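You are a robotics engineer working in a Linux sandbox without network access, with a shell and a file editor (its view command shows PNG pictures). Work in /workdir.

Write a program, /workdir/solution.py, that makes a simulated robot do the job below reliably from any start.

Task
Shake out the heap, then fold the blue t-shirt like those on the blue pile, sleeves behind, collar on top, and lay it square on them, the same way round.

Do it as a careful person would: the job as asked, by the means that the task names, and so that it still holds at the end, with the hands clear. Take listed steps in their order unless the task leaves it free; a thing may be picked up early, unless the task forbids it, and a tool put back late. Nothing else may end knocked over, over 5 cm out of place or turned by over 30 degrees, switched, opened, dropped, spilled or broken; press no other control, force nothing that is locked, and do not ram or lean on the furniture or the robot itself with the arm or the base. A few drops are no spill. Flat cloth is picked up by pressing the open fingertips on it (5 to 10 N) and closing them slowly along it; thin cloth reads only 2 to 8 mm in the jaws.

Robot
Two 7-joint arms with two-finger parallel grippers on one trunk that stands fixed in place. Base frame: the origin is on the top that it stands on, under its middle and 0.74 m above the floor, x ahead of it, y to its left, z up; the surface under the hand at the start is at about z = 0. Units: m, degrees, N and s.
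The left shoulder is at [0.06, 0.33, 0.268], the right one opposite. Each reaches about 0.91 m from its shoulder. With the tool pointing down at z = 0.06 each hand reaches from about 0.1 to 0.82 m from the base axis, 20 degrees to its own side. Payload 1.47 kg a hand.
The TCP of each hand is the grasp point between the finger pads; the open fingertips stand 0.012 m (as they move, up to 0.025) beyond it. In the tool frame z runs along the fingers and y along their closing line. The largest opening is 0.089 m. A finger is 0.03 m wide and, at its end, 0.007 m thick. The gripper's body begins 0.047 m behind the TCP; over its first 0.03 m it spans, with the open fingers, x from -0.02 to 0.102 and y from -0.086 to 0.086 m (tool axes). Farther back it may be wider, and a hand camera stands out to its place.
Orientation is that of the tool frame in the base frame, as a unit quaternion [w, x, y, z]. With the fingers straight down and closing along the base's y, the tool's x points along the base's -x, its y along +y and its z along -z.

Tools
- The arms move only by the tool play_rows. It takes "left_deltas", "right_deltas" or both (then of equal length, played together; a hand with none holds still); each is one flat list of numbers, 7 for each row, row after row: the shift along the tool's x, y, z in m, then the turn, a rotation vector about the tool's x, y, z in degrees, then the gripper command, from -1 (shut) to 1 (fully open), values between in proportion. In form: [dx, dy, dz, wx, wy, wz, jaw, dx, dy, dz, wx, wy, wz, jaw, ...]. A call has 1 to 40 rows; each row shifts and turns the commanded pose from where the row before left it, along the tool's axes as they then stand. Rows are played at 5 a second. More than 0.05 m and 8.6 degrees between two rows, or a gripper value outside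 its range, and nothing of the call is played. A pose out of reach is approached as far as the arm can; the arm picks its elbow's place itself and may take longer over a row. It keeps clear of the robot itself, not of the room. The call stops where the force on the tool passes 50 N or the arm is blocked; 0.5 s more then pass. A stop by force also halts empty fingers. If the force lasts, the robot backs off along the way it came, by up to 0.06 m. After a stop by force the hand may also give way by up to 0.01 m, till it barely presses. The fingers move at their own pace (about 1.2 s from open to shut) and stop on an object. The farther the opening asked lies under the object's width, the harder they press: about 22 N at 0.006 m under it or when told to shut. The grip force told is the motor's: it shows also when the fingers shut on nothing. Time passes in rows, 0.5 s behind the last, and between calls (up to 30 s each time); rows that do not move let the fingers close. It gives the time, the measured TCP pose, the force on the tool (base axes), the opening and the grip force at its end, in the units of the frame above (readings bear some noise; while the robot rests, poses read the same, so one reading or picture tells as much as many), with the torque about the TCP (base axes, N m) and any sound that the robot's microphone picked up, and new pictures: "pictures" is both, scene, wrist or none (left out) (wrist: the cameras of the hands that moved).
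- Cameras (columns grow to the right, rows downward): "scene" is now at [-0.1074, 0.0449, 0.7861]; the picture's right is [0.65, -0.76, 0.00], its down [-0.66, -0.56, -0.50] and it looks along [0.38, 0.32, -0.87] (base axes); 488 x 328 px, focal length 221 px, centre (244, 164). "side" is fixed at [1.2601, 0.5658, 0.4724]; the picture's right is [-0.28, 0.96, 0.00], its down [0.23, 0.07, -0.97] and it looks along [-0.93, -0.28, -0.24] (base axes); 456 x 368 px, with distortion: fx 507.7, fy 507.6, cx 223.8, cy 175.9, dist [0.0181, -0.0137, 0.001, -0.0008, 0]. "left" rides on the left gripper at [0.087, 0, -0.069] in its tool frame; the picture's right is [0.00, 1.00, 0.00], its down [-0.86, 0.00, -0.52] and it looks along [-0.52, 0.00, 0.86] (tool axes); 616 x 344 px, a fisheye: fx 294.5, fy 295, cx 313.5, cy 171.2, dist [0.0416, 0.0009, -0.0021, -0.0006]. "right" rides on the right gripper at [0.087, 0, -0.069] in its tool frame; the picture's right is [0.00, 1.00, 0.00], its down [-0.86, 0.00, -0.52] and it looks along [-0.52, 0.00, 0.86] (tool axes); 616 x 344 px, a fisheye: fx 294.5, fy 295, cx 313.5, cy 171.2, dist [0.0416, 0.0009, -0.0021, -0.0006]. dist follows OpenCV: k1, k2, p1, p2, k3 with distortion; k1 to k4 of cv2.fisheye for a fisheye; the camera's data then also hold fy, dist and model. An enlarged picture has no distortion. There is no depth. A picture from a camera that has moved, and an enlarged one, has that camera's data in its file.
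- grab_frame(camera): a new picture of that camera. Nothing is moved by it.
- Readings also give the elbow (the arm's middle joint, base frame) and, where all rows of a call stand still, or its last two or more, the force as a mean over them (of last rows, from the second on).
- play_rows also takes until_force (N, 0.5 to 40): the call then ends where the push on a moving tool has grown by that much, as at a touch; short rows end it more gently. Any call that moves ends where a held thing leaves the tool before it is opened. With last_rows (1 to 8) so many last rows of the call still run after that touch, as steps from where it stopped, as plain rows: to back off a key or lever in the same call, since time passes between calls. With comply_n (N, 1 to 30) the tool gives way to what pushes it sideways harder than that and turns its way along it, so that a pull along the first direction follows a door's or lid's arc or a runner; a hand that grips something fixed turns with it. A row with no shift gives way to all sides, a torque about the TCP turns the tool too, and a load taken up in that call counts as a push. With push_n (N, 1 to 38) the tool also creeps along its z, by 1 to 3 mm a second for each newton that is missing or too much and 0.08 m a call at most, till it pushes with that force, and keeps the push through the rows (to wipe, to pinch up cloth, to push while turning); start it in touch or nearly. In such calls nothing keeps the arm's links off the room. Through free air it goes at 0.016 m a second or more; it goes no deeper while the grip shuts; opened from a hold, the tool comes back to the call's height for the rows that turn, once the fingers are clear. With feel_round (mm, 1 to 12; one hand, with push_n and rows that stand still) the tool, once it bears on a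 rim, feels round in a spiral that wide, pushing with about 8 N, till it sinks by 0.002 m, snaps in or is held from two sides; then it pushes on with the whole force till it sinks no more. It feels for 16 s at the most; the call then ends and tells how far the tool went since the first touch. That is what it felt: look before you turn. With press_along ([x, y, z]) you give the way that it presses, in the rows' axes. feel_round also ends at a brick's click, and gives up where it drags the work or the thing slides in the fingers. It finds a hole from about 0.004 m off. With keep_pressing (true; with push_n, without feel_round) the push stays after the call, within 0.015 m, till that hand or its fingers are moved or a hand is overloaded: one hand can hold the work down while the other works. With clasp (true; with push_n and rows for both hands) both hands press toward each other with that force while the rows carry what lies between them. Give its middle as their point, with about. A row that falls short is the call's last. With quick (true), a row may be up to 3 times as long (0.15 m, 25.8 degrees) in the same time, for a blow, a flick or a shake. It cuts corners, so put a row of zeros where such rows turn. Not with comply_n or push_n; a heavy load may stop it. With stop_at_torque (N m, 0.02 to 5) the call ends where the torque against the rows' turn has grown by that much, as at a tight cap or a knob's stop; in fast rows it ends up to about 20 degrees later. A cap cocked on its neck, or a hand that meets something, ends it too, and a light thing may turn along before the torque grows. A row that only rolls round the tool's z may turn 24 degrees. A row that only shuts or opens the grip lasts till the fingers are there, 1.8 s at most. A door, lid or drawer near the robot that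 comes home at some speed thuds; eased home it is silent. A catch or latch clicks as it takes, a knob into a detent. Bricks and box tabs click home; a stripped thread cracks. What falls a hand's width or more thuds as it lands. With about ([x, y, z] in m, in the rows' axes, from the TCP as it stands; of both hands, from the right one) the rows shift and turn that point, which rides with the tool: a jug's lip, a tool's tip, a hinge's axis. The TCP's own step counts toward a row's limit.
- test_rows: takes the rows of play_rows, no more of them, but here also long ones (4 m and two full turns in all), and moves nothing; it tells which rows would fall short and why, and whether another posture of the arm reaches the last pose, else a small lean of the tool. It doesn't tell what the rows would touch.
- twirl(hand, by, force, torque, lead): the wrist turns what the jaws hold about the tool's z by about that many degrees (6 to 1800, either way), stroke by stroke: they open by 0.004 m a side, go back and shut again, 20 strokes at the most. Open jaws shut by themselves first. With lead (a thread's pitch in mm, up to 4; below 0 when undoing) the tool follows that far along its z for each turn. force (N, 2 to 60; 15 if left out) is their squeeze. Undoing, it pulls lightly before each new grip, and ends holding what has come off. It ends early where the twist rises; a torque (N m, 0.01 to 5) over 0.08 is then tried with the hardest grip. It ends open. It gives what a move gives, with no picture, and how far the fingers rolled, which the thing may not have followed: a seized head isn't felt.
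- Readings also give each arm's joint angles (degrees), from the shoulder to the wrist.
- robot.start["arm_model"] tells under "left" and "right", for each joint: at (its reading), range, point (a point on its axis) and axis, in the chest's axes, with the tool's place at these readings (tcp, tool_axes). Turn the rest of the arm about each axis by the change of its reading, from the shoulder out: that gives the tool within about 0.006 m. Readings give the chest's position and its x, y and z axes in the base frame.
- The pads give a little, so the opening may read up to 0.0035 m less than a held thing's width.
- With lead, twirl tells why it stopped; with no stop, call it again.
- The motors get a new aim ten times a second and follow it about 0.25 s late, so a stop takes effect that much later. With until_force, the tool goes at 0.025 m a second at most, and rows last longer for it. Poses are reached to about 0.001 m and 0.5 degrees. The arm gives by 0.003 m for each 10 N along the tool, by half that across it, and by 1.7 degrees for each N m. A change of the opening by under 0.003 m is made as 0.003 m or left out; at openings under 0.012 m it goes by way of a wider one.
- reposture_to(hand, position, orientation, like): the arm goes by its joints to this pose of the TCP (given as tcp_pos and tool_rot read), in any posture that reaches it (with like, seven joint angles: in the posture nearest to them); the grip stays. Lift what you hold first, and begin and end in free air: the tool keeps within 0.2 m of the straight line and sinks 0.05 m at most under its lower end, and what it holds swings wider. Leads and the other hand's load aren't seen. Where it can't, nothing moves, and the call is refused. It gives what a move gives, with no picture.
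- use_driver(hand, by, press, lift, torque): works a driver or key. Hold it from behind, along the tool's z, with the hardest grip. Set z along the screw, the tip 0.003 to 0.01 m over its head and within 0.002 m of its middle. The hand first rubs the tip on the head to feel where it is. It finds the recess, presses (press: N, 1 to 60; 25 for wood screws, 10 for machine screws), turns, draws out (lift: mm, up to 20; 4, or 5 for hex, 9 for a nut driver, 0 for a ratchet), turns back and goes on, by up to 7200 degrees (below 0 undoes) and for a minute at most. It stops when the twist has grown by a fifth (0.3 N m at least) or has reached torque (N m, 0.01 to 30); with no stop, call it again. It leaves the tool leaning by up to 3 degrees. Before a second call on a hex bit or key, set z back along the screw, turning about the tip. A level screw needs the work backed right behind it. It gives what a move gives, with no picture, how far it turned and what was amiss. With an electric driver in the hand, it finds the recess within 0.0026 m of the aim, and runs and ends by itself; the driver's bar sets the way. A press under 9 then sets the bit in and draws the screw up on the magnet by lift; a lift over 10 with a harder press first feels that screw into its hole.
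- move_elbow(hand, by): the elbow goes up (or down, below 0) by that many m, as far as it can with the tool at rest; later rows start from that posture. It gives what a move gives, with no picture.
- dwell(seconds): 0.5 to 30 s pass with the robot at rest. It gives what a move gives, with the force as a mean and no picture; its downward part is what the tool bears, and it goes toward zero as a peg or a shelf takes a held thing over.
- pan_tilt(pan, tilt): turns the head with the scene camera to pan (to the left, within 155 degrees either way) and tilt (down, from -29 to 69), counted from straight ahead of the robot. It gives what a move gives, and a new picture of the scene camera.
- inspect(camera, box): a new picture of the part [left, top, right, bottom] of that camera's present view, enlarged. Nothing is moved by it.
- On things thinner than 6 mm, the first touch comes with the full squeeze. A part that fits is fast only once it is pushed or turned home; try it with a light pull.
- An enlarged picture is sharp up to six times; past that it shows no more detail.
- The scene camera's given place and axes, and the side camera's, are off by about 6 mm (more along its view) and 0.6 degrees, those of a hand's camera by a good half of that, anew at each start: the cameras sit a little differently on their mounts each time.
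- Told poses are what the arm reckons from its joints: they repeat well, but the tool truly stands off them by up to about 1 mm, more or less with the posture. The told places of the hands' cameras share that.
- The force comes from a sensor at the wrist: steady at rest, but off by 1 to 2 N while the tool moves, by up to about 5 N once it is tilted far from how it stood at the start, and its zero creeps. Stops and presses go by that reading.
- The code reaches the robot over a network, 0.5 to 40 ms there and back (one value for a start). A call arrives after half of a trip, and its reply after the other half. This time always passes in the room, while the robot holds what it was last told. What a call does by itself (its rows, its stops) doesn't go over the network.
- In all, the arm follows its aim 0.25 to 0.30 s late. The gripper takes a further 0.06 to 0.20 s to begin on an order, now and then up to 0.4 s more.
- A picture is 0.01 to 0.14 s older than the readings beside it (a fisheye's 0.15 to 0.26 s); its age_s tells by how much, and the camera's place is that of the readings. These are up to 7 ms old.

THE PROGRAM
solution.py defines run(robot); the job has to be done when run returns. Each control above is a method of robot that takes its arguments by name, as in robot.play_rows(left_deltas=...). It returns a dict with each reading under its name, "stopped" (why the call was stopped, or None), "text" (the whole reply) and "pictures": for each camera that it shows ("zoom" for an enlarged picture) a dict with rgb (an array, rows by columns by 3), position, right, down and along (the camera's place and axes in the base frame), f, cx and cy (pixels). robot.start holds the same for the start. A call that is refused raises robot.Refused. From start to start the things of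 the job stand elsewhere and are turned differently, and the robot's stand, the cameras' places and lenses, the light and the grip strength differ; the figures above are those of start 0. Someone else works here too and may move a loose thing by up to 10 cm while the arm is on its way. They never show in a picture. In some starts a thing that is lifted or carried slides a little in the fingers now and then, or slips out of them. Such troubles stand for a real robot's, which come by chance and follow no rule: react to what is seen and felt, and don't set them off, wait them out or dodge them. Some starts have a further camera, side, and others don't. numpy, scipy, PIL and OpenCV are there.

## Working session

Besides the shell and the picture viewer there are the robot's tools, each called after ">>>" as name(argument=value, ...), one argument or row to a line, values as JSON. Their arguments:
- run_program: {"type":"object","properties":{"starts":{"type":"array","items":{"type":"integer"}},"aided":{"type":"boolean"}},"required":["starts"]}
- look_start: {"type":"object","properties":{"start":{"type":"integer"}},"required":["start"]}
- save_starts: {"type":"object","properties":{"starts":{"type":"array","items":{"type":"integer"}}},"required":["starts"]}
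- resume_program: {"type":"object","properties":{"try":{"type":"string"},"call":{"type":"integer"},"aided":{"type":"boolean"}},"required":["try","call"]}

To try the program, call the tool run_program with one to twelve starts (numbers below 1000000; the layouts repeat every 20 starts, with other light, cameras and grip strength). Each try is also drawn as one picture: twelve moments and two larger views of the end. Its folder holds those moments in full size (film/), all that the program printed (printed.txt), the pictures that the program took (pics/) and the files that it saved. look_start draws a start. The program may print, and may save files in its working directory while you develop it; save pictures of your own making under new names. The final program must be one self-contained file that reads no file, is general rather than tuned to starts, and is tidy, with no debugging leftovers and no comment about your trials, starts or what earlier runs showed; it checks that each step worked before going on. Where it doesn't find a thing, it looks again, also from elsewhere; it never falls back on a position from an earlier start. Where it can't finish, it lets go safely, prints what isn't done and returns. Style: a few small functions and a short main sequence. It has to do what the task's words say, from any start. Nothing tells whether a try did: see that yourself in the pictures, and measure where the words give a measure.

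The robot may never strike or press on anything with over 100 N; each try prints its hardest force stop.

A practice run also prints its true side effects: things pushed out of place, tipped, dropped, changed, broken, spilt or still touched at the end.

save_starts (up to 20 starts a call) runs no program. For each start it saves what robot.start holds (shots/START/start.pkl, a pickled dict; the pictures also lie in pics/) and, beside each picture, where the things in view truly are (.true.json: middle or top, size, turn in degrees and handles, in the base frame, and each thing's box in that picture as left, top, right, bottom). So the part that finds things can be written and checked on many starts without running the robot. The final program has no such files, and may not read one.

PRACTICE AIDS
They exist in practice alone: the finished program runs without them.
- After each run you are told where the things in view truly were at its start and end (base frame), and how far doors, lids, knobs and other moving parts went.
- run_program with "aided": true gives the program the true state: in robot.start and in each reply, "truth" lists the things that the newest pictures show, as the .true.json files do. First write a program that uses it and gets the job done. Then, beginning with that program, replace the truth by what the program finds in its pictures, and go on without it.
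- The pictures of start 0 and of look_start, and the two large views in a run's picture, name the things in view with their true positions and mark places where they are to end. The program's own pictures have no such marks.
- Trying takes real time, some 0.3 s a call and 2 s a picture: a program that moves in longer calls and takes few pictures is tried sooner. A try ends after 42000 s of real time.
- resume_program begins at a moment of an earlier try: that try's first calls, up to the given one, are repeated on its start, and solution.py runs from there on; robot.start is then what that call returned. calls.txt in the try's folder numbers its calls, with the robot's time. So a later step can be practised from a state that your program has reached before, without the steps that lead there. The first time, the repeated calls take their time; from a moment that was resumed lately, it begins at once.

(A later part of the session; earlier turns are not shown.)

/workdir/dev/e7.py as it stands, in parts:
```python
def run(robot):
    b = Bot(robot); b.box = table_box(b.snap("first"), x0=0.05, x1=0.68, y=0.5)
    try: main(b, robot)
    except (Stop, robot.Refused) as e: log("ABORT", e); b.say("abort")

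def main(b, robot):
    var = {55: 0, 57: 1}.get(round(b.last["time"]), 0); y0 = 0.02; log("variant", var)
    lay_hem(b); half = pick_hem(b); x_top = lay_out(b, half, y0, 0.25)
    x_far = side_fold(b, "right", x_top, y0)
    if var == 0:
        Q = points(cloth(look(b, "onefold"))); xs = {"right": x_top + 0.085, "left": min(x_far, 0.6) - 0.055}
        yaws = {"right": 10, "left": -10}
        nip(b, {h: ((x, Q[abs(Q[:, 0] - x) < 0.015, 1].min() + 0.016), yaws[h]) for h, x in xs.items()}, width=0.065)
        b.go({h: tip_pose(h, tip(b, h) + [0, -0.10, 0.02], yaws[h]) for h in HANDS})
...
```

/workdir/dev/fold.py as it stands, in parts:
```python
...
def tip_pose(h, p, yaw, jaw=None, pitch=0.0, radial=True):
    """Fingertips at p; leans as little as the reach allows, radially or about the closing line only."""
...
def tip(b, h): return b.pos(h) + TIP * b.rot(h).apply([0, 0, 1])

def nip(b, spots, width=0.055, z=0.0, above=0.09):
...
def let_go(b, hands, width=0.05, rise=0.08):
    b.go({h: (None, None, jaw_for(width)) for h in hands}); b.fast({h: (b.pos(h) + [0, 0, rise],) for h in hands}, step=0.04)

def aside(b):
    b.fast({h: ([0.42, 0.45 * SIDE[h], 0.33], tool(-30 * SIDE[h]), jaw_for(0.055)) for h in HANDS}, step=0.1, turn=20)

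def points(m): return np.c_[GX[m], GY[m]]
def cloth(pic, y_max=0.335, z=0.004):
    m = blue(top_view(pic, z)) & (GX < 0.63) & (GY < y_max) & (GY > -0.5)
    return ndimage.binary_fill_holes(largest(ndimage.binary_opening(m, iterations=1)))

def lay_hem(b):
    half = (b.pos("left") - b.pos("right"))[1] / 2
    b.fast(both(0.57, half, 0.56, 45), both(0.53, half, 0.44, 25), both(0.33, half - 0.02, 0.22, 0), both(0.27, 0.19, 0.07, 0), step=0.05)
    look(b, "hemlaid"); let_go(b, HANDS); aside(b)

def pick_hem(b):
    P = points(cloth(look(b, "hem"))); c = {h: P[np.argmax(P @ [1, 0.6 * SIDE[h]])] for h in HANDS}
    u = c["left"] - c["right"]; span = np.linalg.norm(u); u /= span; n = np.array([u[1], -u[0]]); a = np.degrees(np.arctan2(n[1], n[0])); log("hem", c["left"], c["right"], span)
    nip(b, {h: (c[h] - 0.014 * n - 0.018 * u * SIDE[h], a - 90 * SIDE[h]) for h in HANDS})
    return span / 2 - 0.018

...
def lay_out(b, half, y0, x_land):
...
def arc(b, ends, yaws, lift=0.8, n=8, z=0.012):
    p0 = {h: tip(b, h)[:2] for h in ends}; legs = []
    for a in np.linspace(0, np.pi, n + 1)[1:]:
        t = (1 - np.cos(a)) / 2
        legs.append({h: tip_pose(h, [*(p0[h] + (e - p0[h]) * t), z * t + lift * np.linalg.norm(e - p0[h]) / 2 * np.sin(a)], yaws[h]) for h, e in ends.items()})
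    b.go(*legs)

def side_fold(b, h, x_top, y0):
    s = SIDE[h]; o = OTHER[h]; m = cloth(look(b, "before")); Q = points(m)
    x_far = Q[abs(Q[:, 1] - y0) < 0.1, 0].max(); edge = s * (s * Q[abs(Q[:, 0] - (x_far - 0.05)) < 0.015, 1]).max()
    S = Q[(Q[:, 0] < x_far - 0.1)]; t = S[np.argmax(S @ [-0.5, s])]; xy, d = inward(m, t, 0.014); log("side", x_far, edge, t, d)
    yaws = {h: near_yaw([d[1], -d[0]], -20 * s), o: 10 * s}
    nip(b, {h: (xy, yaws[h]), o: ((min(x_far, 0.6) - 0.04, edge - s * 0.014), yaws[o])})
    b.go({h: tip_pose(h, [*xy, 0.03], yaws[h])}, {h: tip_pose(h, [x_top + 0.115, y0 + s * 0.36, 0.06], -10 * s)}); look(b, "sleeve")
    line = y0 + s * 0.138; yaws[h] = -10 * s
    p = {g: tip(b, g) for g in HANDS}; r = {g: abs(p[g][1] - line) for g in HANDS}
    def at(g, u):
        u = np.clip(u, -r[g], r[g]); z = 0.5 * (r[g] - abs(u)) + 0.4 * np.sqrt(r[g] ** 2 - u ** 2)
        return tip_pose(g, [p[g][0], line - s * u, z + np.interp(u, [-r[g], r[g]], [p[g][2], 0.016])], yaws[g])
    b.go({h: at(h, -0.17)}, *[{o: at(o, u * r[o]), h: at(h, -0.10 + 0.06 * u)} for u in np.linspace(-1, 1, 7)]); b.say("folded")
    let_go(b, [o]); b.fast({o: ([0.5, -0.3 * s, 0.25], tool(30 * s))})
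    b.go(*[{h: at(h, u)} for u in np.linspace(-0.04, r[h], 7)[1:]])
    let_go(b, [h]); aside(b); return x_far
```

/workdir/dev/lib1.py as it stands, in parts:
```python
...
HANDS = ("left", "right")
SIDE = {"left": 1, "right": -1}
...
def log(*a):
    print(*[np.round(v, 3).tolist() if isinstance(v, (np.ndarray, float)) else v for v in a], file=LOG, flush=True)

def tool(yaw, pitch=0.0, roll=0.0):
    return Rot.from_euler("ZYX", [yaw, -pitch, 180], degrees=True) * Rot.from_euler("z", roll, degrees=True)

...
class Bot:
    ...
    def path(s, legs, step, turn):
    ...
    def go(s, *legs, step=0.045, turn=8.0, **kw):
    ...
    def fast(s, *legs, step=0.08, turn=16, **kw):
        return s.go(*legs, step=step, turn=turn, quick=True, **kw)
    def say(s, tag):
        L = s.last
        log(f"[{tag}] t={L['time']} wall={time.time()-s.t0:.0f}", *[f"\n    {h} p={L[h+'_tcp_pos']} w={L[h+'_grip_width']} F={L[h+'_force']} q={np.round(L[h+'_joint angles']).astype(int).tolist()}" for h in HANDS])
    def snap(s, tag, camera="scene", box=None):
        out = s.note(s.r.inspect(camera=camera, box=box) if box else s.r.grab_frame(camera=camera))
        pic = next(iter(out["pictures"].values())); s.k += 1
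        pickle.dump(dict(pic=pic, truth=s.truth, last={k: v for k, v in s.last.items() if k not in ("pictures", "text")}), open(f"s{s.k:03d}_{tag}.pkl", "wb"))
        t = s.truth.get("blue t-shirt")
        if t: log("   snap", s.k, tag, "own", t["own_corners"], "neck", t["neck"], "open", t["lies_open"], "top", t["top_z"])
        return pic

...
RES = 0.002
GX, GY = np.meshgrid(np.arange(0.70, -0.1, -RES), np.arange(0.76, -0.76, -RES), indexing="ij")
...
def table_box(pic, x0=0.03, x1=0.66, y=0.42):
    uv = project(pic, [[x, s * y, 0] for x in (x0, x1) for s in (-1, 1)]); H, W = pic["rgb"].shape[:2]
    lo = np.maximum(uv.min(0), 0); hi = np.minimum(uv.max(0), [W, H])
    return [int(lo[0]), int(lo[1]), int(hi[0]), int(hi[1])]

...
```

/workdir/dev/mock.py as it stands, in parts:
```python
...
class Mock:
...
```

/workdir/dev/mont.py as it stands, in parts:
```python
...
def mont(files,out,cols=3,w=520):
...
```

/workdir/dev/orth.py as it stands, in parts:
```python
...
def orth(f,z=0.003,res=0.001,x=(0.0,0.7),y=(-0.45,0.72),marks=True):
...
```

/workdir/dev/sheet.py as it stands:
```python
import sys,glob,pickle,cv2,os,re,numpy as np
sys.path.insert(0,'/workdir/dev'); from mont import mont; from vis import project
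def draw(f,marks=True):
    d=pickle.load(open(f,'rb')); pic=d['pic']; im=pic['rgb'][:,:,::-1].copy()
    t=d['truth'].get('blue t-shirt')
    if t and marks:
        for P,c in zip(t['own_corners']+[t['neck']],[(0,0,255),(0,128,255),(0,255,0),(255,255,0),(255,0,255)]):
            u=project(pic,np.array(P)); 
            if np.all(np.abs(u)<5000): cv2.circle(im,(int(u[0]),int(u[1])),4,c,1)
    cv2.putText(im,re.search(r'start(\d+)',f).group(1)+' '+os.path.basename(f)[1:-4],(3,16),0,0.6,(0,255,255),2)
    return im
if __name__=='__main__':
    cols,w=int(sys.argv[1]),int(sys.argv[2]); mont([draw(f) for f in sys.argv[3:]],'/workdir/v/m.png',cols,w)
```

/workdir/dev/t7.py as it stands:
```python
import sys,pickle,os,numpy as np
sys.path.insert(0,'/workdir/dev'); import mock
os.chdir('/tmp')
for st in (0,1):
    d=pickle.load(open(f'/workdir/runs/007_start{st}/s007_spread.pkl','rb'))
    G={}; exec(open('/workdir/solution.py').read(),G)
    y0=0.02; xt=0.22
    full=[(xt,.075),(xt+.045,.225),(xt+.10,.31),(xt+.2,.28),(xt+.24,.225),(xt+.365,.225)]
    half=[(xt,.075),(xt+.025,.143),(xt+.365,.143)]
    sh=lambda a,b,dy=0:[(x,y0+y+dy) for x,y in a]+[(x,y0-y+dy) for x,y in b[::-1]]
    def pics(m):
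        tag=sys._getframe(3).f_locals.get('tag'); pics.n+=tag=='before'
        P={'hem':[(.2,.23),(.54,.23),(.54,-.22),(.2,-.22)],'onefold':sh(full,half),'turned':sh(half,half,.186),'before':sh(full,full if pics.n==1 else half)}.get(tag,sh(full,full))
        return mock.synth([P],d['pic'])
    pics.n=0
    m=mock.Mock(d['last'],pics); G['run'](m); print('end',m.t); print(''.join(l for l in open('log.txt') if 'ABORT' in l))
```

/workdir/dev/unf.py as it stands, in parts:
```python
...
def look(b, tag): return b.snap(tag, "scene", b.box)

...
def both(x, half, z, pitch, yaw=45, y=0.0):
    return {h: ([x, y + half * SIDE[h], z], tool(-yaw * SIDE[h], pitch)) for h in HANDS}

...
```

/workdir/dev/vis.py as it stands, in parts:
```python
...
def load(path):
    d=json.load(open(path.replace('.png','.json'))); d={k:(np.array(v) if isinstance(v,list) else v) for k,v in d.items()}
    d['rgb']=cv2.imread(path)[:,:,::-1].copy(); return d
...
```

View /workdir/v/m.png

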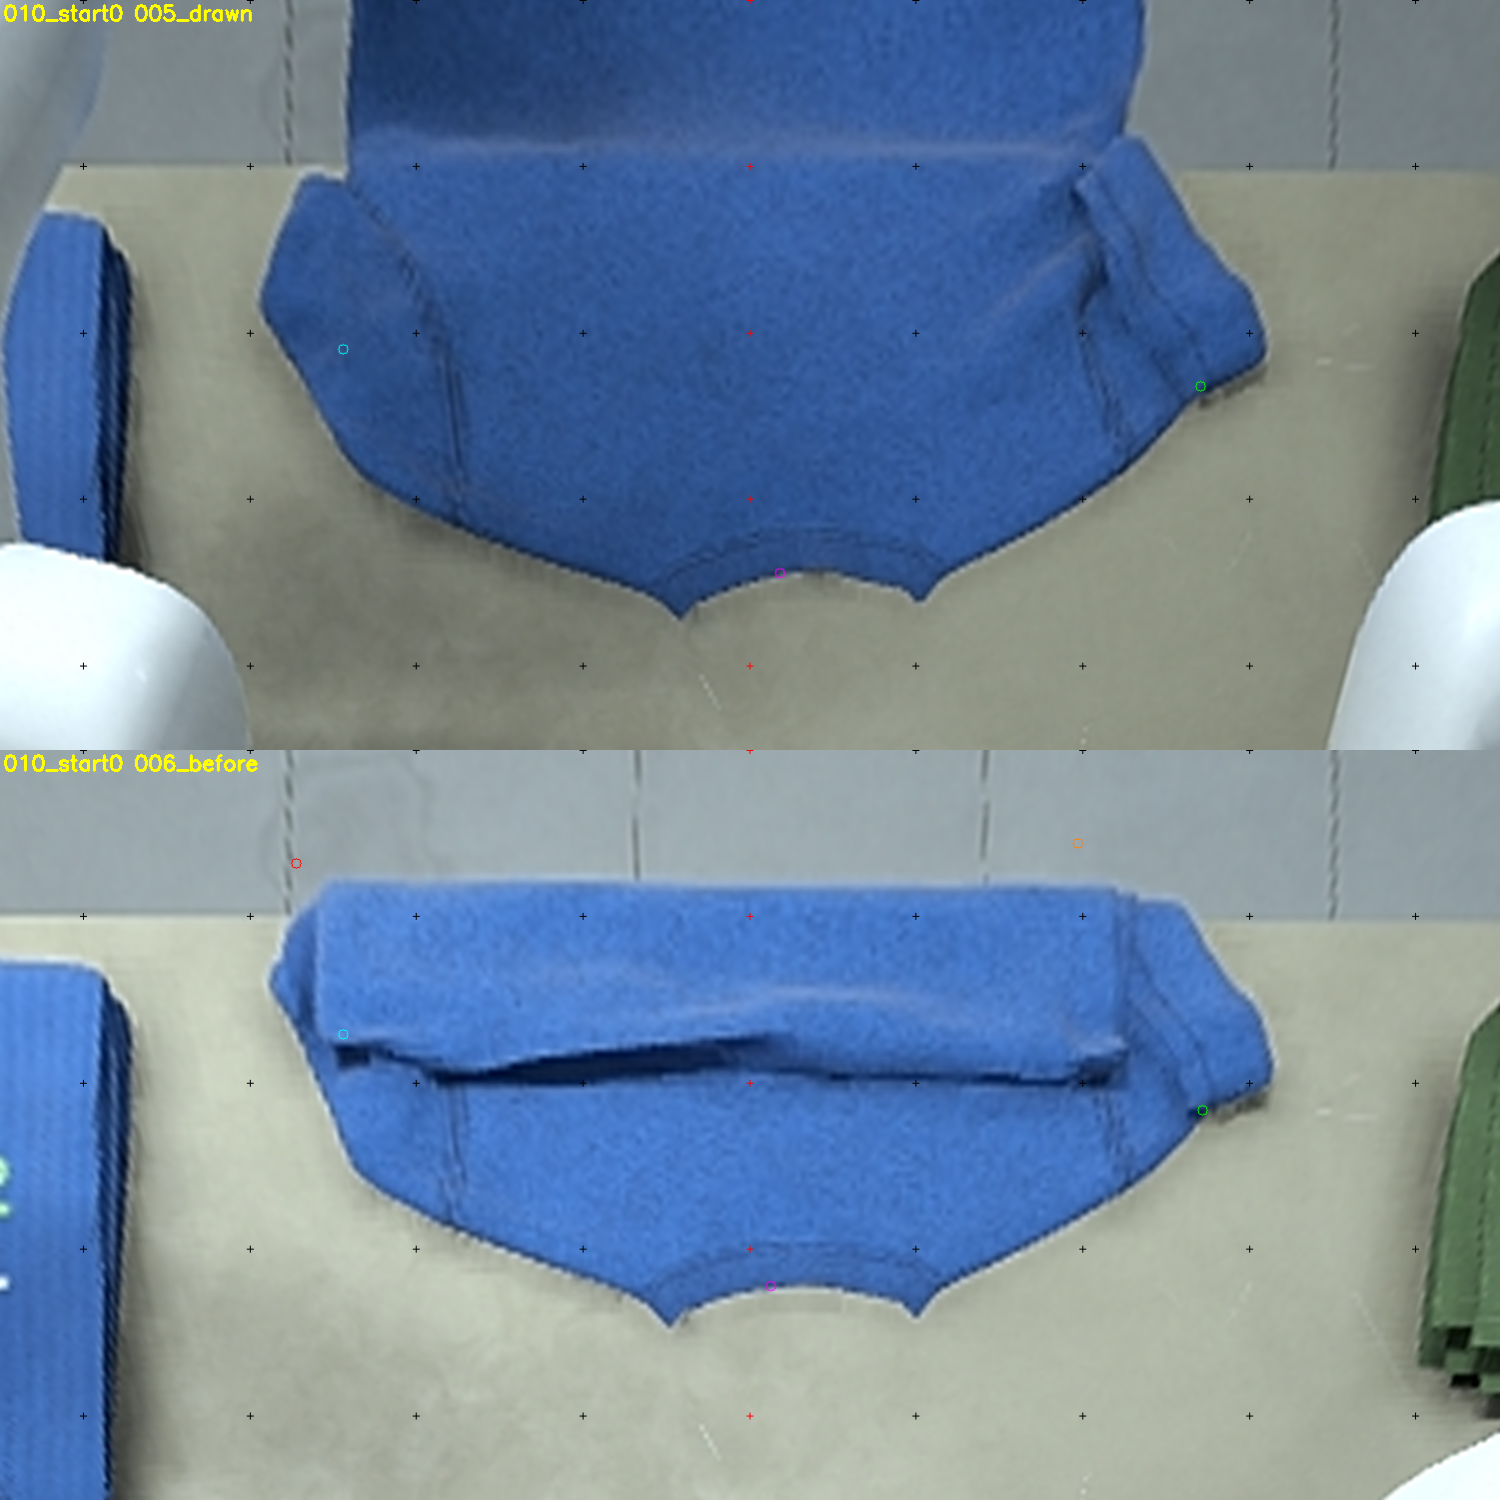

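```bash
cd /workdir; python - <<'E'
s=open('dev/fold.py').read()
s=s.replace("b.fast(both(0.57, half, 0.56, 45), both(0.53, half, 0.44, 25), both(0.33, half - 0.02, 0.22, 0), both(0.27, 0.19, 0.07, 0), step=0.05)",
"b.fast(dict(both(0.49, half, 0.53, 35), n=6), dict(both(0.49, half, 0.50, 30), n=2), dict(both(0.45, half, 0.42, 20), n=3), both(0.31, half - 0.02, 0.24, 0), both(0.27, 0.19, 0.07, 0), step=0.05)")
s=s[:s.index("def side_fold")]+'''def turn_over(b, h, line, s, yaw, z_end=0.016, dx=0.0):
    p = tip(b, h); r = abs(p[1] - line)
    def at(u): return tip_pose(h, [p[0] + dx * (u + 1) / 2, line - s * u * r, r * (0.5 * (1 - abs(u)) + 0.4 * np.sqrt(1 - u * u)) + np.interp(u, [-1, 1], [p[2], z_end])], yaw)
    b.go(*[{h: at(-np.cos(a))} for a in np.linspace(0, np.pi, 7)[1:]])

def fold_sleeve(b, h, m, x_top, y0):
    s = SIDE[h]; Q = points(m); S = Q[Q[:, 0] < x_top + 0.28]; t = S[np.argmax(S @ [0, s])]; log("sleeve", t)
    nip(b, {h: (t - [0, 0.02 * s], 0)}); turn_over(b, h, y0 + s * 0.138, s, 0); let_go(b, [h])

def fold_corner(b, h, m, x_top, y0):
    s = SIDE[h]; Q = points(m); x = min(Q[abs(Q[:, 1] - y0) < 0.1, 0].max(), 0.61) - 0.035
    edge = s * (s * Q[abs(Q[:, 0] - x) < 0.012, 1]).max(); log("corner", x, edge)
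    nip(b, {h: ((x, edge - s * 0.016), 0)}); turn_over(b, h, y0 + s * 0.138, s, 0, 0.02); let_go(b, [h])
'''
open('dev/fold.py','w').write(s)
open('dev/e7.py','w').write('''def run(robot):
    b = Bot(robot); b.box = table_box(b.snap("first"), x0=0.05, x1=0.68, y=0.5)
    try: main(b, robot)
    except (Stop, robot.Refused) as e: log("ABORT", e); b.say("abort")

def main(b, robot):
    y0 = 0.0
    lay_hem(b); half = pick_hem(b); x_top = lay_out(b, half, y0, 0.25)
    for h, steps in (("right", (fold_sleeve, fold_corner)), ("left", (fold_corner, fold_sleeve))):
        for f in steps:
            f(b, h, cloth(look(b, "before")), x_top, y0); aside(b)
    look(b, "end"); b.say("end")
''')
s=open('dev/t7.py').read()
s=s.replace("(0,1)","(0,)").replace("sh(full,full if pics.n==1 else half)","sh(full,full)");open('dev/t7.py','w').write(s)
E
cat dev/lib1.py dev/unf.py dev/fold.py dev/e7.py > solution.py; python dev/t7.py
```

```text
call 1 t=59.4 rows 20 {'left dq': (39.359, 0)} {'left': [0.27, 0.19, 0.07], 'right': [0.27, -0.19, 0.07]}
end 117.60000000000005
```

>>> resume_program(
  try="007_start0",
  call=26,
  aided=true,
)

```text
start 0: the program ran to its end; ended at 141 s after 47 calls; force stops 0; side effects: none; picture: runs/011_start0/film.png
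truly, at the start (base frame, m): blue t-shirt middle [0.341, 0.198, 0.044], its own corners (two of the hem, then the upper outer ends) [[0.248, 0.19, 0.004], [0.352, 0.216, 0.002], [0.261, 0.073, 0.012], [0.273, 0.257, 0.001]], the middle of its top edge [0.451, 0.166, 0.005], 12% lying open; folded blue t-shirt middle [0.369, 0.521, 0.029], turned 89.0 degrees; folded blue t-shirt middle [0.364, 0.53, 0.009], turned 87.0 degrees
truly, at the end (base frame, m): blue t-shirt middle [0.43, 0.016, 0.016], its own corners (two of the hem, then the upper outer ends) [[0.394, 0.041, 0.017], [0.375, -0.093, 0.011], [0.322, -0.011, 0.026], [0.406, 0.149, 0.04]], the middle of its top edge [0.22, 0.044, 0.002], 32% lying open; green shorts middle [0.395, -0.564, 0.04], its own corners (two of the hem, then the upper outer ends) [[0.338, -0.381, 0.031], [0.323, -0.398, 0.042], [0.243, -0.512, 0.033], [0.243, -0.501, 0.043]], the middle of its top edge [0.235, -0.692, 0.049], 33% lying open; folded blue t-shirt middle [0.369, 0.521, 0.029], turned 89.0 degrees; folded green shorts middle [0.373, -0.549, 0.024], turned 91.0 degrees; folded blue t-shirt middle [0.364, 0.53, 0.009], turned 87.0 degrees; folded green shorts middle [0.391, -0.534, 0.008], turned 89.0 degrees
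```

```bash
cd /workdir; cat runs/011_start0/log.txt | cut -c1-220; python dev/sheet.py 3 660 runs/011_start0/s0{03,04,05,06,07,08,09,10}*.pkl
```

```text
   snap 1 first own [[0.434, 0.299, 0.283], [0.449, -0.178, 0.251], [0.413, -0.285, 0.704], [0.429, 0.271, 0.728]] neck [0.408, -0.019, 0.578] open 0.12 top 0.747
   snap 2 hemlaid own [[0.519, 0.299, 0.002], [0.546, -0.174, 0.003], [0.262, -0.193, 0.043], [0.303, 0.176, 0.041]] neck [0.302, -0.019, 0.002] open 0.41 top 0.079
   snap 3 hem own [[0.519, 0.299, 0.002], [0.546, -0.174, 0.003], [0.246, -0.191, 0.038], [0.302, 0.189, 0.047]] neck [0.302, -0.019, 0.002] open 0.42 top 0.08
hem [0.532, 0.28] [0.556, -0.178] 0.459
   slow: rows 2 took 5.8
[nipped] t=73.2 wall=217 
    left p=[0.5202, 0.2612, 0.0268] w=0.0044 F=[-1.3, 0.0, 5.8] q=[24, 20, -15, 130, 10, 31, -86] 
    right p=[0.5425, -0.1593, 0.0279] w=0.0028 F=[0.2, 0.8, 5.1] q=[-7, 28, 27, 119, -20, 37, -60]
   snap 4 hemhold own [[0.414, 0.228, 0.773], [0.402, -0.211, 0.79], [0.357, -0.206, 0.249], [0.438, 0.216, 0.292]] neck [0.384, 0.059, 0.178] open 0.11 top 0.832
[hemhold] t=79.0 wall=282 
    left p=[0.3974, 0.2353, 0.8064] w=0.004 F=[-0.8, 1.8, -1.3] q=[25, 4, -62, 52, 100, 122, -71] 
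    right p=[0.3982, -0.2358, 0.806] w=0.0028 F=[0.6, 0.3, -3.0] q=[-20, 2, -11, 52, 94, 119, -72]
   snap 5 drawn own [[0.786, 0.246, 0.098], [0.778, -0.222, 0.085], [0.287, -0.245, 0.013], [0.388, 0.212, 0.001]] neck [0.21, 0.037, 0.002] open 0.79 top 0.107
top 0.195
   slow: rows 1 took 2.4
   snap 6 before own [[0.329, 0.233, 0.032], [0.35, -0.216, 0.03], [0.294, -0.25, 0.011], [0.399, 0.211, 0.001]] neck [0.209, 0.039, 0.002] open 0.51 top 0.037
sleeve [0.316, -0.282]
   slow: rows 2 took 1.9
[nipped] t=98.9 wall=463 
    left p=[0.4193, 0.4504, 0.3298] w=0.0548 F=[0.2, 0.3, -0.4] q=[0, -20, -16, 120, -5, 80, -44] 
    right p=[0.3192, -0.2598, 0.0284] w=0.0044 F=[-0.4, 3.2, 13.8] q=[-37, -19, 63, 168, 42, 27, -14]
   slow: rows 1 took 2.5
   snap 7 before own [[0.323, 0.233, 0.03], [0.368, -0.092, 0.01], [0.297, -0.014, 0.026], [0.398, 0.211, 0.001]] neck [0.209, 0.036, 0.002] open 0.43 top 0.078
corner 0.561 -0.184
[nipped] t=110.7 wall=589 
    left p=[0.4205, 0.4506, 0.3295] w=0.0548 F=[0.0, 0.3, -0.3] q=[0, -20, -15, 120, -6, 80, -43] 
    right p=[0.5627, -0.1661, 0.0299] w=0.006 F=[-1.3, 1.4, 8.5] q=[-14, 33, 33, 114, -27, 41, 36]
   snap 8 before own [[0.322, 0.232, 0.029], [0.367, -0.1, 0.011], [0.314, -0.017, 0.025], [0.399, 0.211, 0.001]] neck [0.209, 0.036, 0.002] open 0.43 top 0.054
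corner 0.565 0.232
   short left 0.006 [0.565, 0.216, 0.024] head pan, tilt: [0.1, 49.9]
   slow: rows 2 took 2.4
[nipped] t=121.4 wall=695 
    left p=[0.567, 0.2143, 0.0299] w=0.0068 F=[0.0, -1.1, 8.5] q=[12, 26, 1, 117, 0, 36, 13] 
    right p=[0.4202, -0.4495, 0.3304] w=0.0552 F=[0.1, 0.0, -0.1] q=[-39, -20, 17, 120, 6, 80, -54]
   slow: rows 1 took 2.6
   snap 9 before own [[0.379, 0.206, 0.026], [0.375, -0.094, 0.011], [0.32, -0.013, 0.025], [0.436, 0.16, 0.001]] neck [0.218, 0.044, 0.002] open 0.37 top 0.063
sleeve [0.406, 0.232]
   short left 0.006 [0.406, 0.212, 0.024] head pan, tilt: [0.1, 49.9]
   slow: rows 2 took 2.8
[nipped] t=133.6 wall=813 
    left p=[0.409, 0.2101, 0.0295] w=0.0068 F=[-1.2, -1.9, 12.2] q=[9, 5, 10, 150, -2, 24, 20] 
    right p=[0.4207, -0.4498, 0.3299] w=0.0552 F=[-0.2, -0.1, 0.2] q=[-39, -20, 17, 120, 6, 80, -54]
   slow: rows 1 took 2.7
   short left 0.008 [0.408, 0.066, 0.121] head pan, tilt: [0.1, 49.9]
   snap 10 end own [[0.394, 0.041, 0.017], [0.375, -0.093, 0.011], [0.322, -0.011, 0.026], [0.406, 0.149, 0.04]] neck [0.22, 0.044, 0.002] open 0.32 top 0.069
[end] t=141.4 wall=914 
    left p=[0.4217, 0.4488, 0.3296] w=0.0552 F=[0.2, 0.4, -0.2] q=[1, -20, -16, 119, -5, 80, -43] 
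    right p=[0.4195, -0.4504, 0.3296] w=0.0552 F=[0.2, -0.1, 0.0] q=[-39, -20, 17, 119, 6, 80, -54]
```

View /workdir/v/m.png

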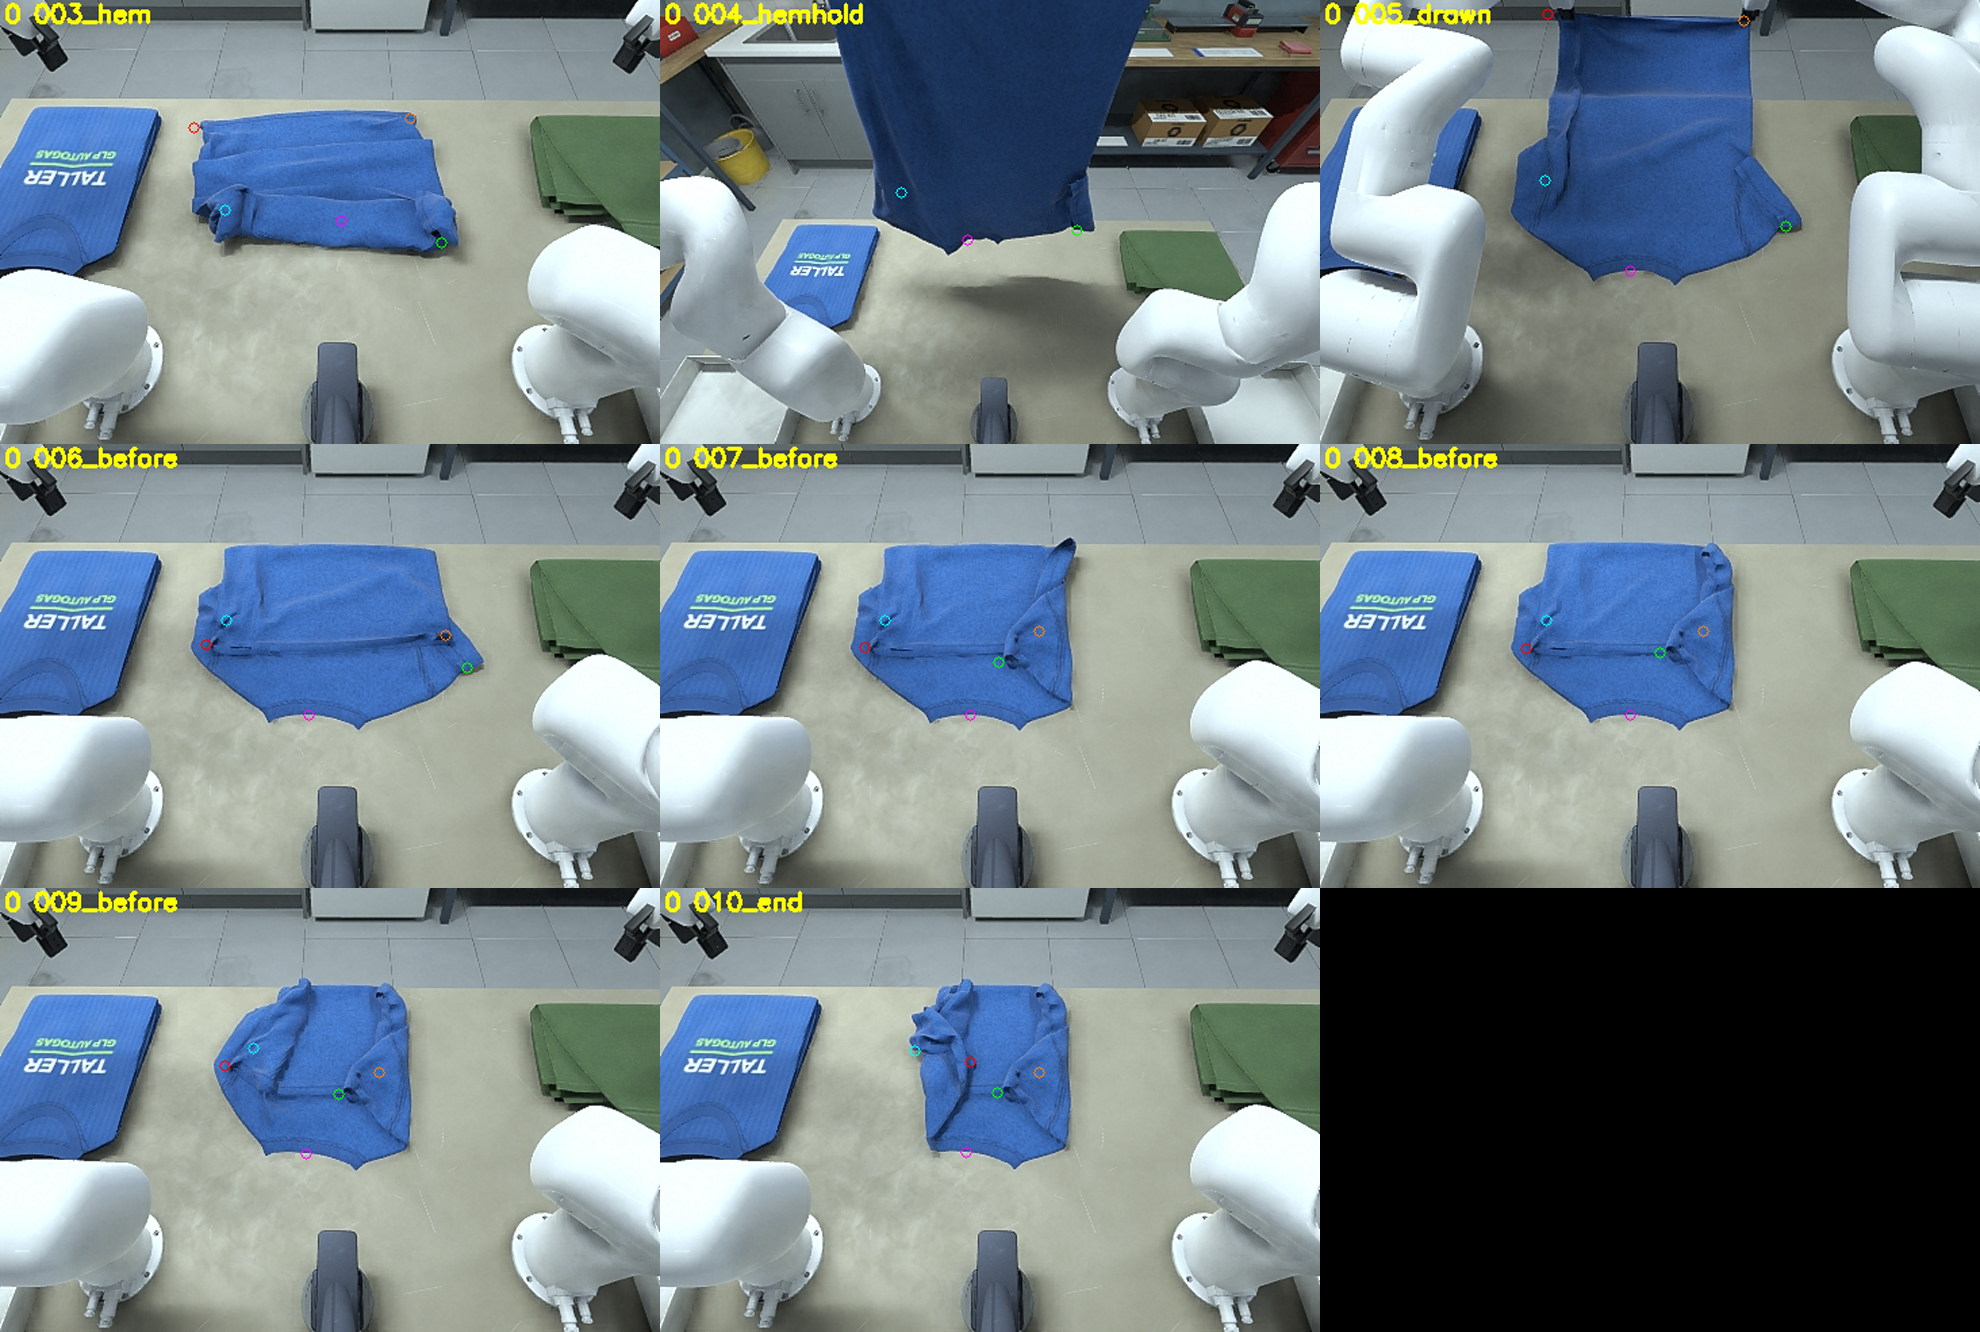

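```bash
cd /workdir; python - <<'E'
import sys,glob; sys.path.insert(0,'dev')
from orth import *
fs=[glob.glob(f'runs/011_start0/s{k:03d}*')[0] for k in (3,5,6,7,8,10)]
mont([orth(f,res=0.0008,x=(0.13,0.68),y=(-0.38,0.38)) for f in fs],'v/m.png',2,950)
E
```

```text
(no output)
```

View /workdir/v/m.png

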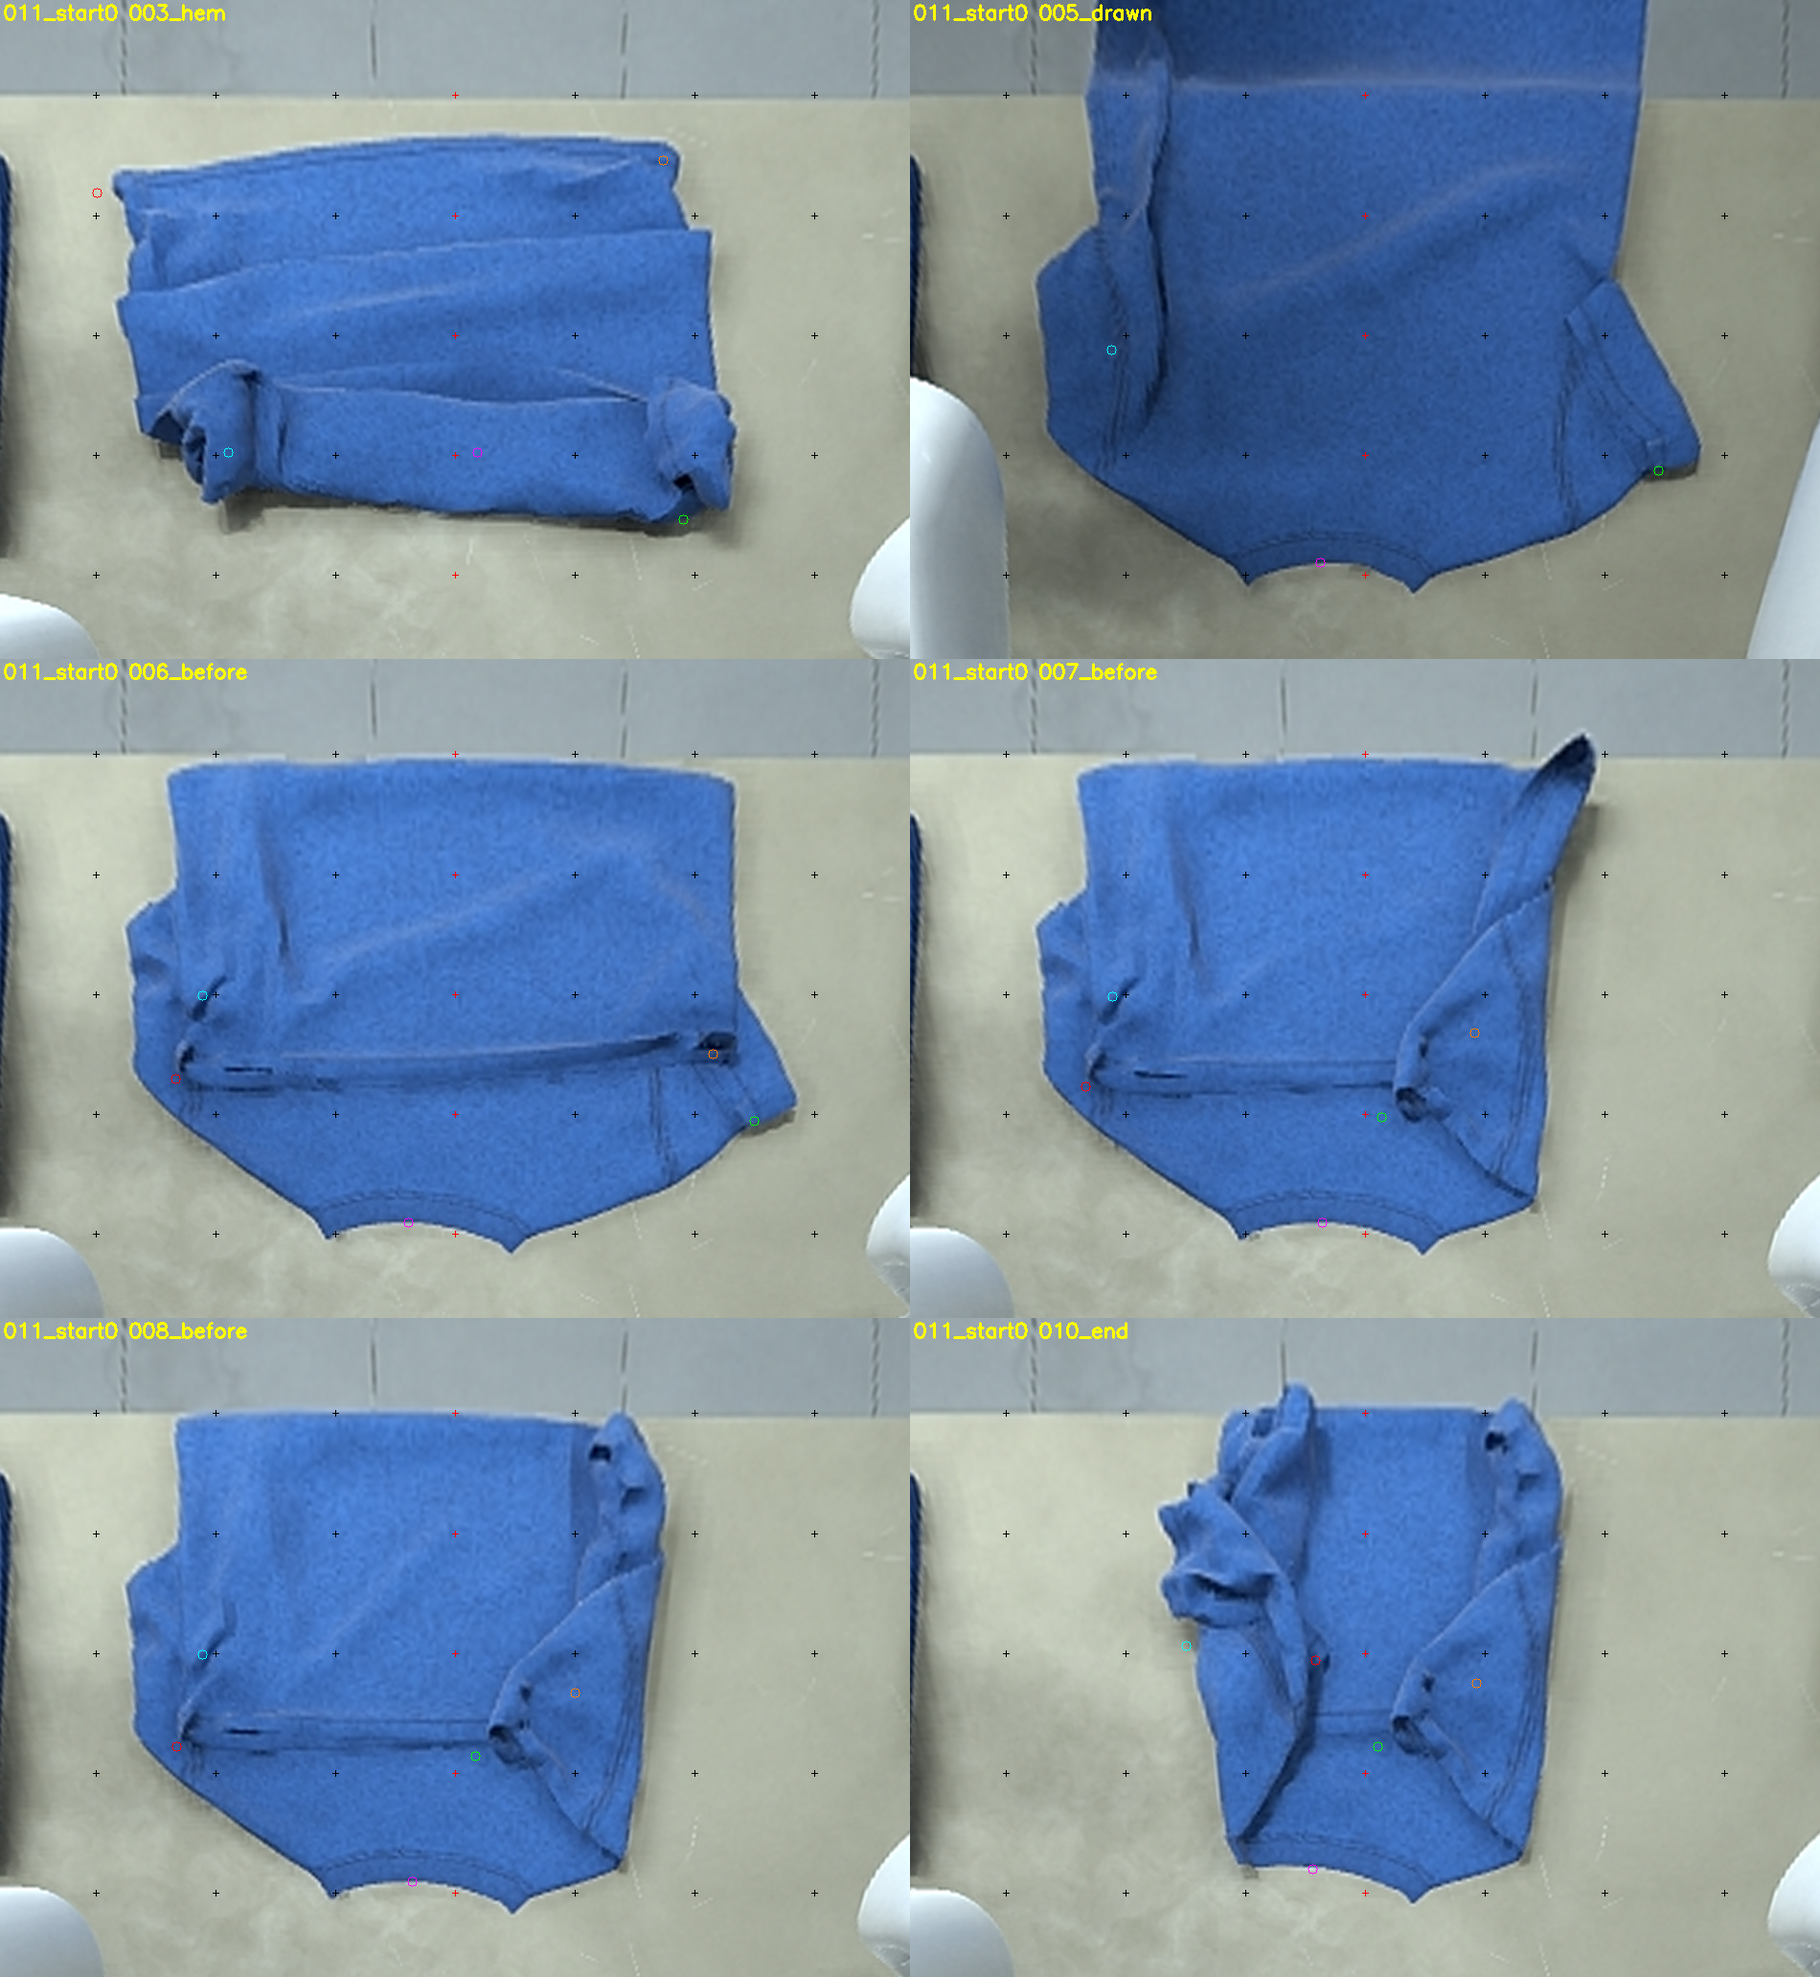

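```bash
cd /workdir; cat runs/011_start0/calls.txt | sed -n 1,60p | tr '\n' ';' | cut -c1-1500; cat >> dev/fold.py <<'E'

def collar(m):
    """The two points of the collar on the near outline, left first."""
    ys = GY[0]; near = np.where(m.any(0), np.where(m, GX, 9).min(0), np.nan); k = int(0.07 / RES)
    notch = np.minimum(near - np.roll(near, k), near - np.roll(near, -k)); notch[~(notch < 0.06)] = -1
    c = np.argmax(notch - 0.5 * np.nan_to_num(near, nan=9)); tips = []
    for j in (c - k, c + k):
        w = np.arange(j - 12, j + 13); w = w[near[w] <= np.nanmin(near[w]) + 0.0021]; tips.append([near[w].min(), ys[w].mean()])
    return np.array(tips)

def far_edge(m):
    Q = points(m); x = np.percentile(Q[:, 0], 99); y = Q[abs(Q[:, 0] - x + 0.04) < 0.01, 1]
    return x, y.max(), y.min()

def spread_sleeves(b):
    m = cloth(look(b, "flat")); Q = points(m); top = collar(m).mean(0); x_far, yl, yr = far_edge(m); log("collar", top, x_far, yl, yr)
    S = Q[Q[:, 0] < top[0] + 0.24]; t = {h: S[np.argmax(S @ [-0.3, SIDE[h]])] for h in HANDS}
    nip(b, {h: (t[h] + [0.006, -0.02 * SIDE[h]], 0) for h in HANDS})
    p = {h: tip(b, h) for h in HANDS}; shift = (yl + yr) / 2 - top[1]
    at = lambda out, z: {h: tip_pose(h, [p[h][0], p[h][1] + shift + out * SIDE[h], z], 0) for h in HANDS}
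    b.go(at(0, 0.035)); b.go(at(0.10, 0.035), step=0.005, until_force=2.5); b.say("taut")
    p = {h: tip(b, h) for h in HANDS}; shift = 0; b.go(at(-0.02, 0.02))
    top = collar(cloth(look(b, "spread"))).mean(0); log("collar", top); return top
E
cat > dev/e8.py <<'E'
def run(robot):
    b = Bot(robot); b.box = table_box(b.snap("first"), x0=0.05, x1=0.68, y=0.5)
    try: main(b, robot)
    except (Stop, robot.Refused) as e: log("ABORT", e); b.say("abort")

def main(b, robot):
    x_top, y0 = spread_sleeves(b)
    let_go(b, ["left"]); b.fast({"left": ([0.42, 0.45, 0.33], tool(-30))})
    turn_over(b, "right", y0 - 0.138, -1, 0); let_go(b, ["right"]); aside(b)
    fold_corner(b, "right", cloth(look(b, "sleeve")), x_top, y0); aside(b)
    m = cloth(look(b, "onefold")); Q = points(m); x_far = far_edge(m)[0]
    xs = {"right": x_top + 0.085, "left": min(x_far, 0.6) - 0.075}; yaws = {"right": 10, "left": -10}
    nip(b, {h: ((x, Q[abs(Q[:, 0] - x) < 0.015, 1].min() + 0.016), yaws[h]) for h, x in xs.items()}, width=0.065)
    b.go({h: tip_pose(h, tip(b, h) + [0, -0.08, 0.02], yaws[h]) for h in HANDS}); look(b, "pulled")
    line = y0 + 0.14 - 0.08
    arc(b, {g: np.array([tip(b, g)[0], 2 * line - tip(b, g)[1]]) for g in HANDS}, yaws, n=10, z=0.008); b.say("turned"); look(b, "turning")
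    let_go(b, HANDS, 0.065); aside(b)
    Q = points(cloth(look(b, "turned"), 0.365)); x = (x_top + x_far) / 2 + 0.01; y = Q[abs(Q[:, 0] - x) < 0.015, 1].max() - 0.02
    nip(b, {"left": ((x, y), 0)}, width=0.06)
    b.go({"left": tip_pose("left", [x, y + 0.02, 0.06], 0)}, {"left": tip_pose("left", [0.38, 0.645, 0.06], 0)}, {"left": tip_pose("left", [0.38, 0.65, 0.045], 0)}, step=0.03)
    let_go(b, ["left"]); b.fast({"left": ([0.55, 0.15, 0.35], tool(0))})
    b.snap("endzoom", "scene", table_box(b.snap("end"), 0.1, 0.65, 0.7)); b.say("end")
E
cat dev/lib1.py dev/unf.py dev/fold.py dev/e8.py > solution.py
cat > dev/t8.py <<'E'
import sys,pickle,os,glob,numpy as np
sys.path.insert(0,'/workdir/dev'); import mock
os.chdir('/tmp')
L=lambda k:pickle.load(open(glob.glob(f'/workdir/runs/011_start0/s{k:03d}*')[0],'rb'))
G={}; exec(open('/workdir/solution.py').read(),G)
for k in (5,6,7,8): print(G['collar'](G['cloth'](L(k)['pic'])).round(3).tolist(), G['far_edge'](G['cloth'](L(k)['pic'])))
def pics(m):
    tag=sys._getframe(3).f_locals.get('tag')
    return L({'sleeve':7,'onefold':8,'turned':8}.get(tag,6))['pic']
m=mock.Mock(L(6)['last'],pics); G['run'](m); print('end',m.t); print(''.join(l for l in open('log.txt') if 'ABORT' in l))
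E
python dev/t8.py
```

```text
1 4.5 s reposture_to;2 7.1 s reposture_to;3 8.6 s pan_tilt;4 8.6 s inspect;5 11.8 s play_rows;6 17.5 s play_rows;7 20.9 s play_rows;8 20.9 s grab_frame;9 24.2 s play_rows;10 24.2 s inspect;11 26.6 s play_rows;12 30.1 s play_rows;13 32.5 s play_rows;14 35.7 s play_rows;15 36.5 s play_rows;16 36.5 s grab_frame;17 39.7 s play_rows;18 39.7 s inspect;19 43.1 s play_rows;20 43.1 s inspect;21 45.3 s play_rows;22 48.7 s play_rows;23 51.5 s play_rows;24 54.1 s play_rows;25 54.9 s play_rows;26 54.9 s grab_frame;27 54.9 s grab_frame;28 59.6 s play_rows;29 59.7 s inspect;30 61.0 s play_rows;31 62.0 s play_rows;32 64.2 s play_rows;33 64.2 s inspect;34 67.4 s play_rows;35 73.2 s play_rows;36 76.2 s play_rows;37 79.0 s play_rows;38 79.0 s grab_frame;39 84.8 s play_rows;40 84.8 s inspect;41 88.4 s play_rows;42 90.8 s play_rows;43 91.8 s play_rows;44 93.9 s play_rows;45 94.0 s inspect;46 97.0 s play_rows;47 98.9 s play_rows;48 101.5 s play_rows;49 104.0 s play_rows;50 104.9 s play_rows;51 106.5 s play_rows;52 106.5 s inspect;53 109.0 s play_rows;54 110.7 s play_rows;55 112.7 s play_rows;56 114.0 s play_rows;57 115.0 s play_rows;58 116.6 s play_rows;59 116.6 s inspect;60 119.0 s play_rows;
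[[0.194, 0.097], [0.188, -0.041]] (np.float64(0.6259999999999999), np.float64(0.22999999999999954), np.float64(-0.22800000000000087))
[[0.198, 0.105], [0.188, -0.046]] (np.float64(0.5879999999999999), np.float64(0.23599999999999954), np.float64(-0.23000000000000087))
[[0.198, 0.102], [0.186, -0.049]] (np.float64(0.5899999999999999), np.float64(0.23599999999999954), np.float64(-0.18000000000000083))
[[0.198, 0.102], [0.186, -0.048]] (np.float64(0.5939999999999999), np.float64(0.22999999999999954), np.float64(-0.17000000000000082))
call 21 t=126.2 rows 2 {'right J4': (173.697, 1)} {'left': [0.52, -0.24, 0.04], 'right': [0.28, -0.22, 0.04]}
call 22 t=131.9 rows 26 {'gap': (0.025, 18)} {'left': [0.52, 0.42, 0.03], 'right': [0.28, 0.39, 0.03]}
end 146.40000000000003
```

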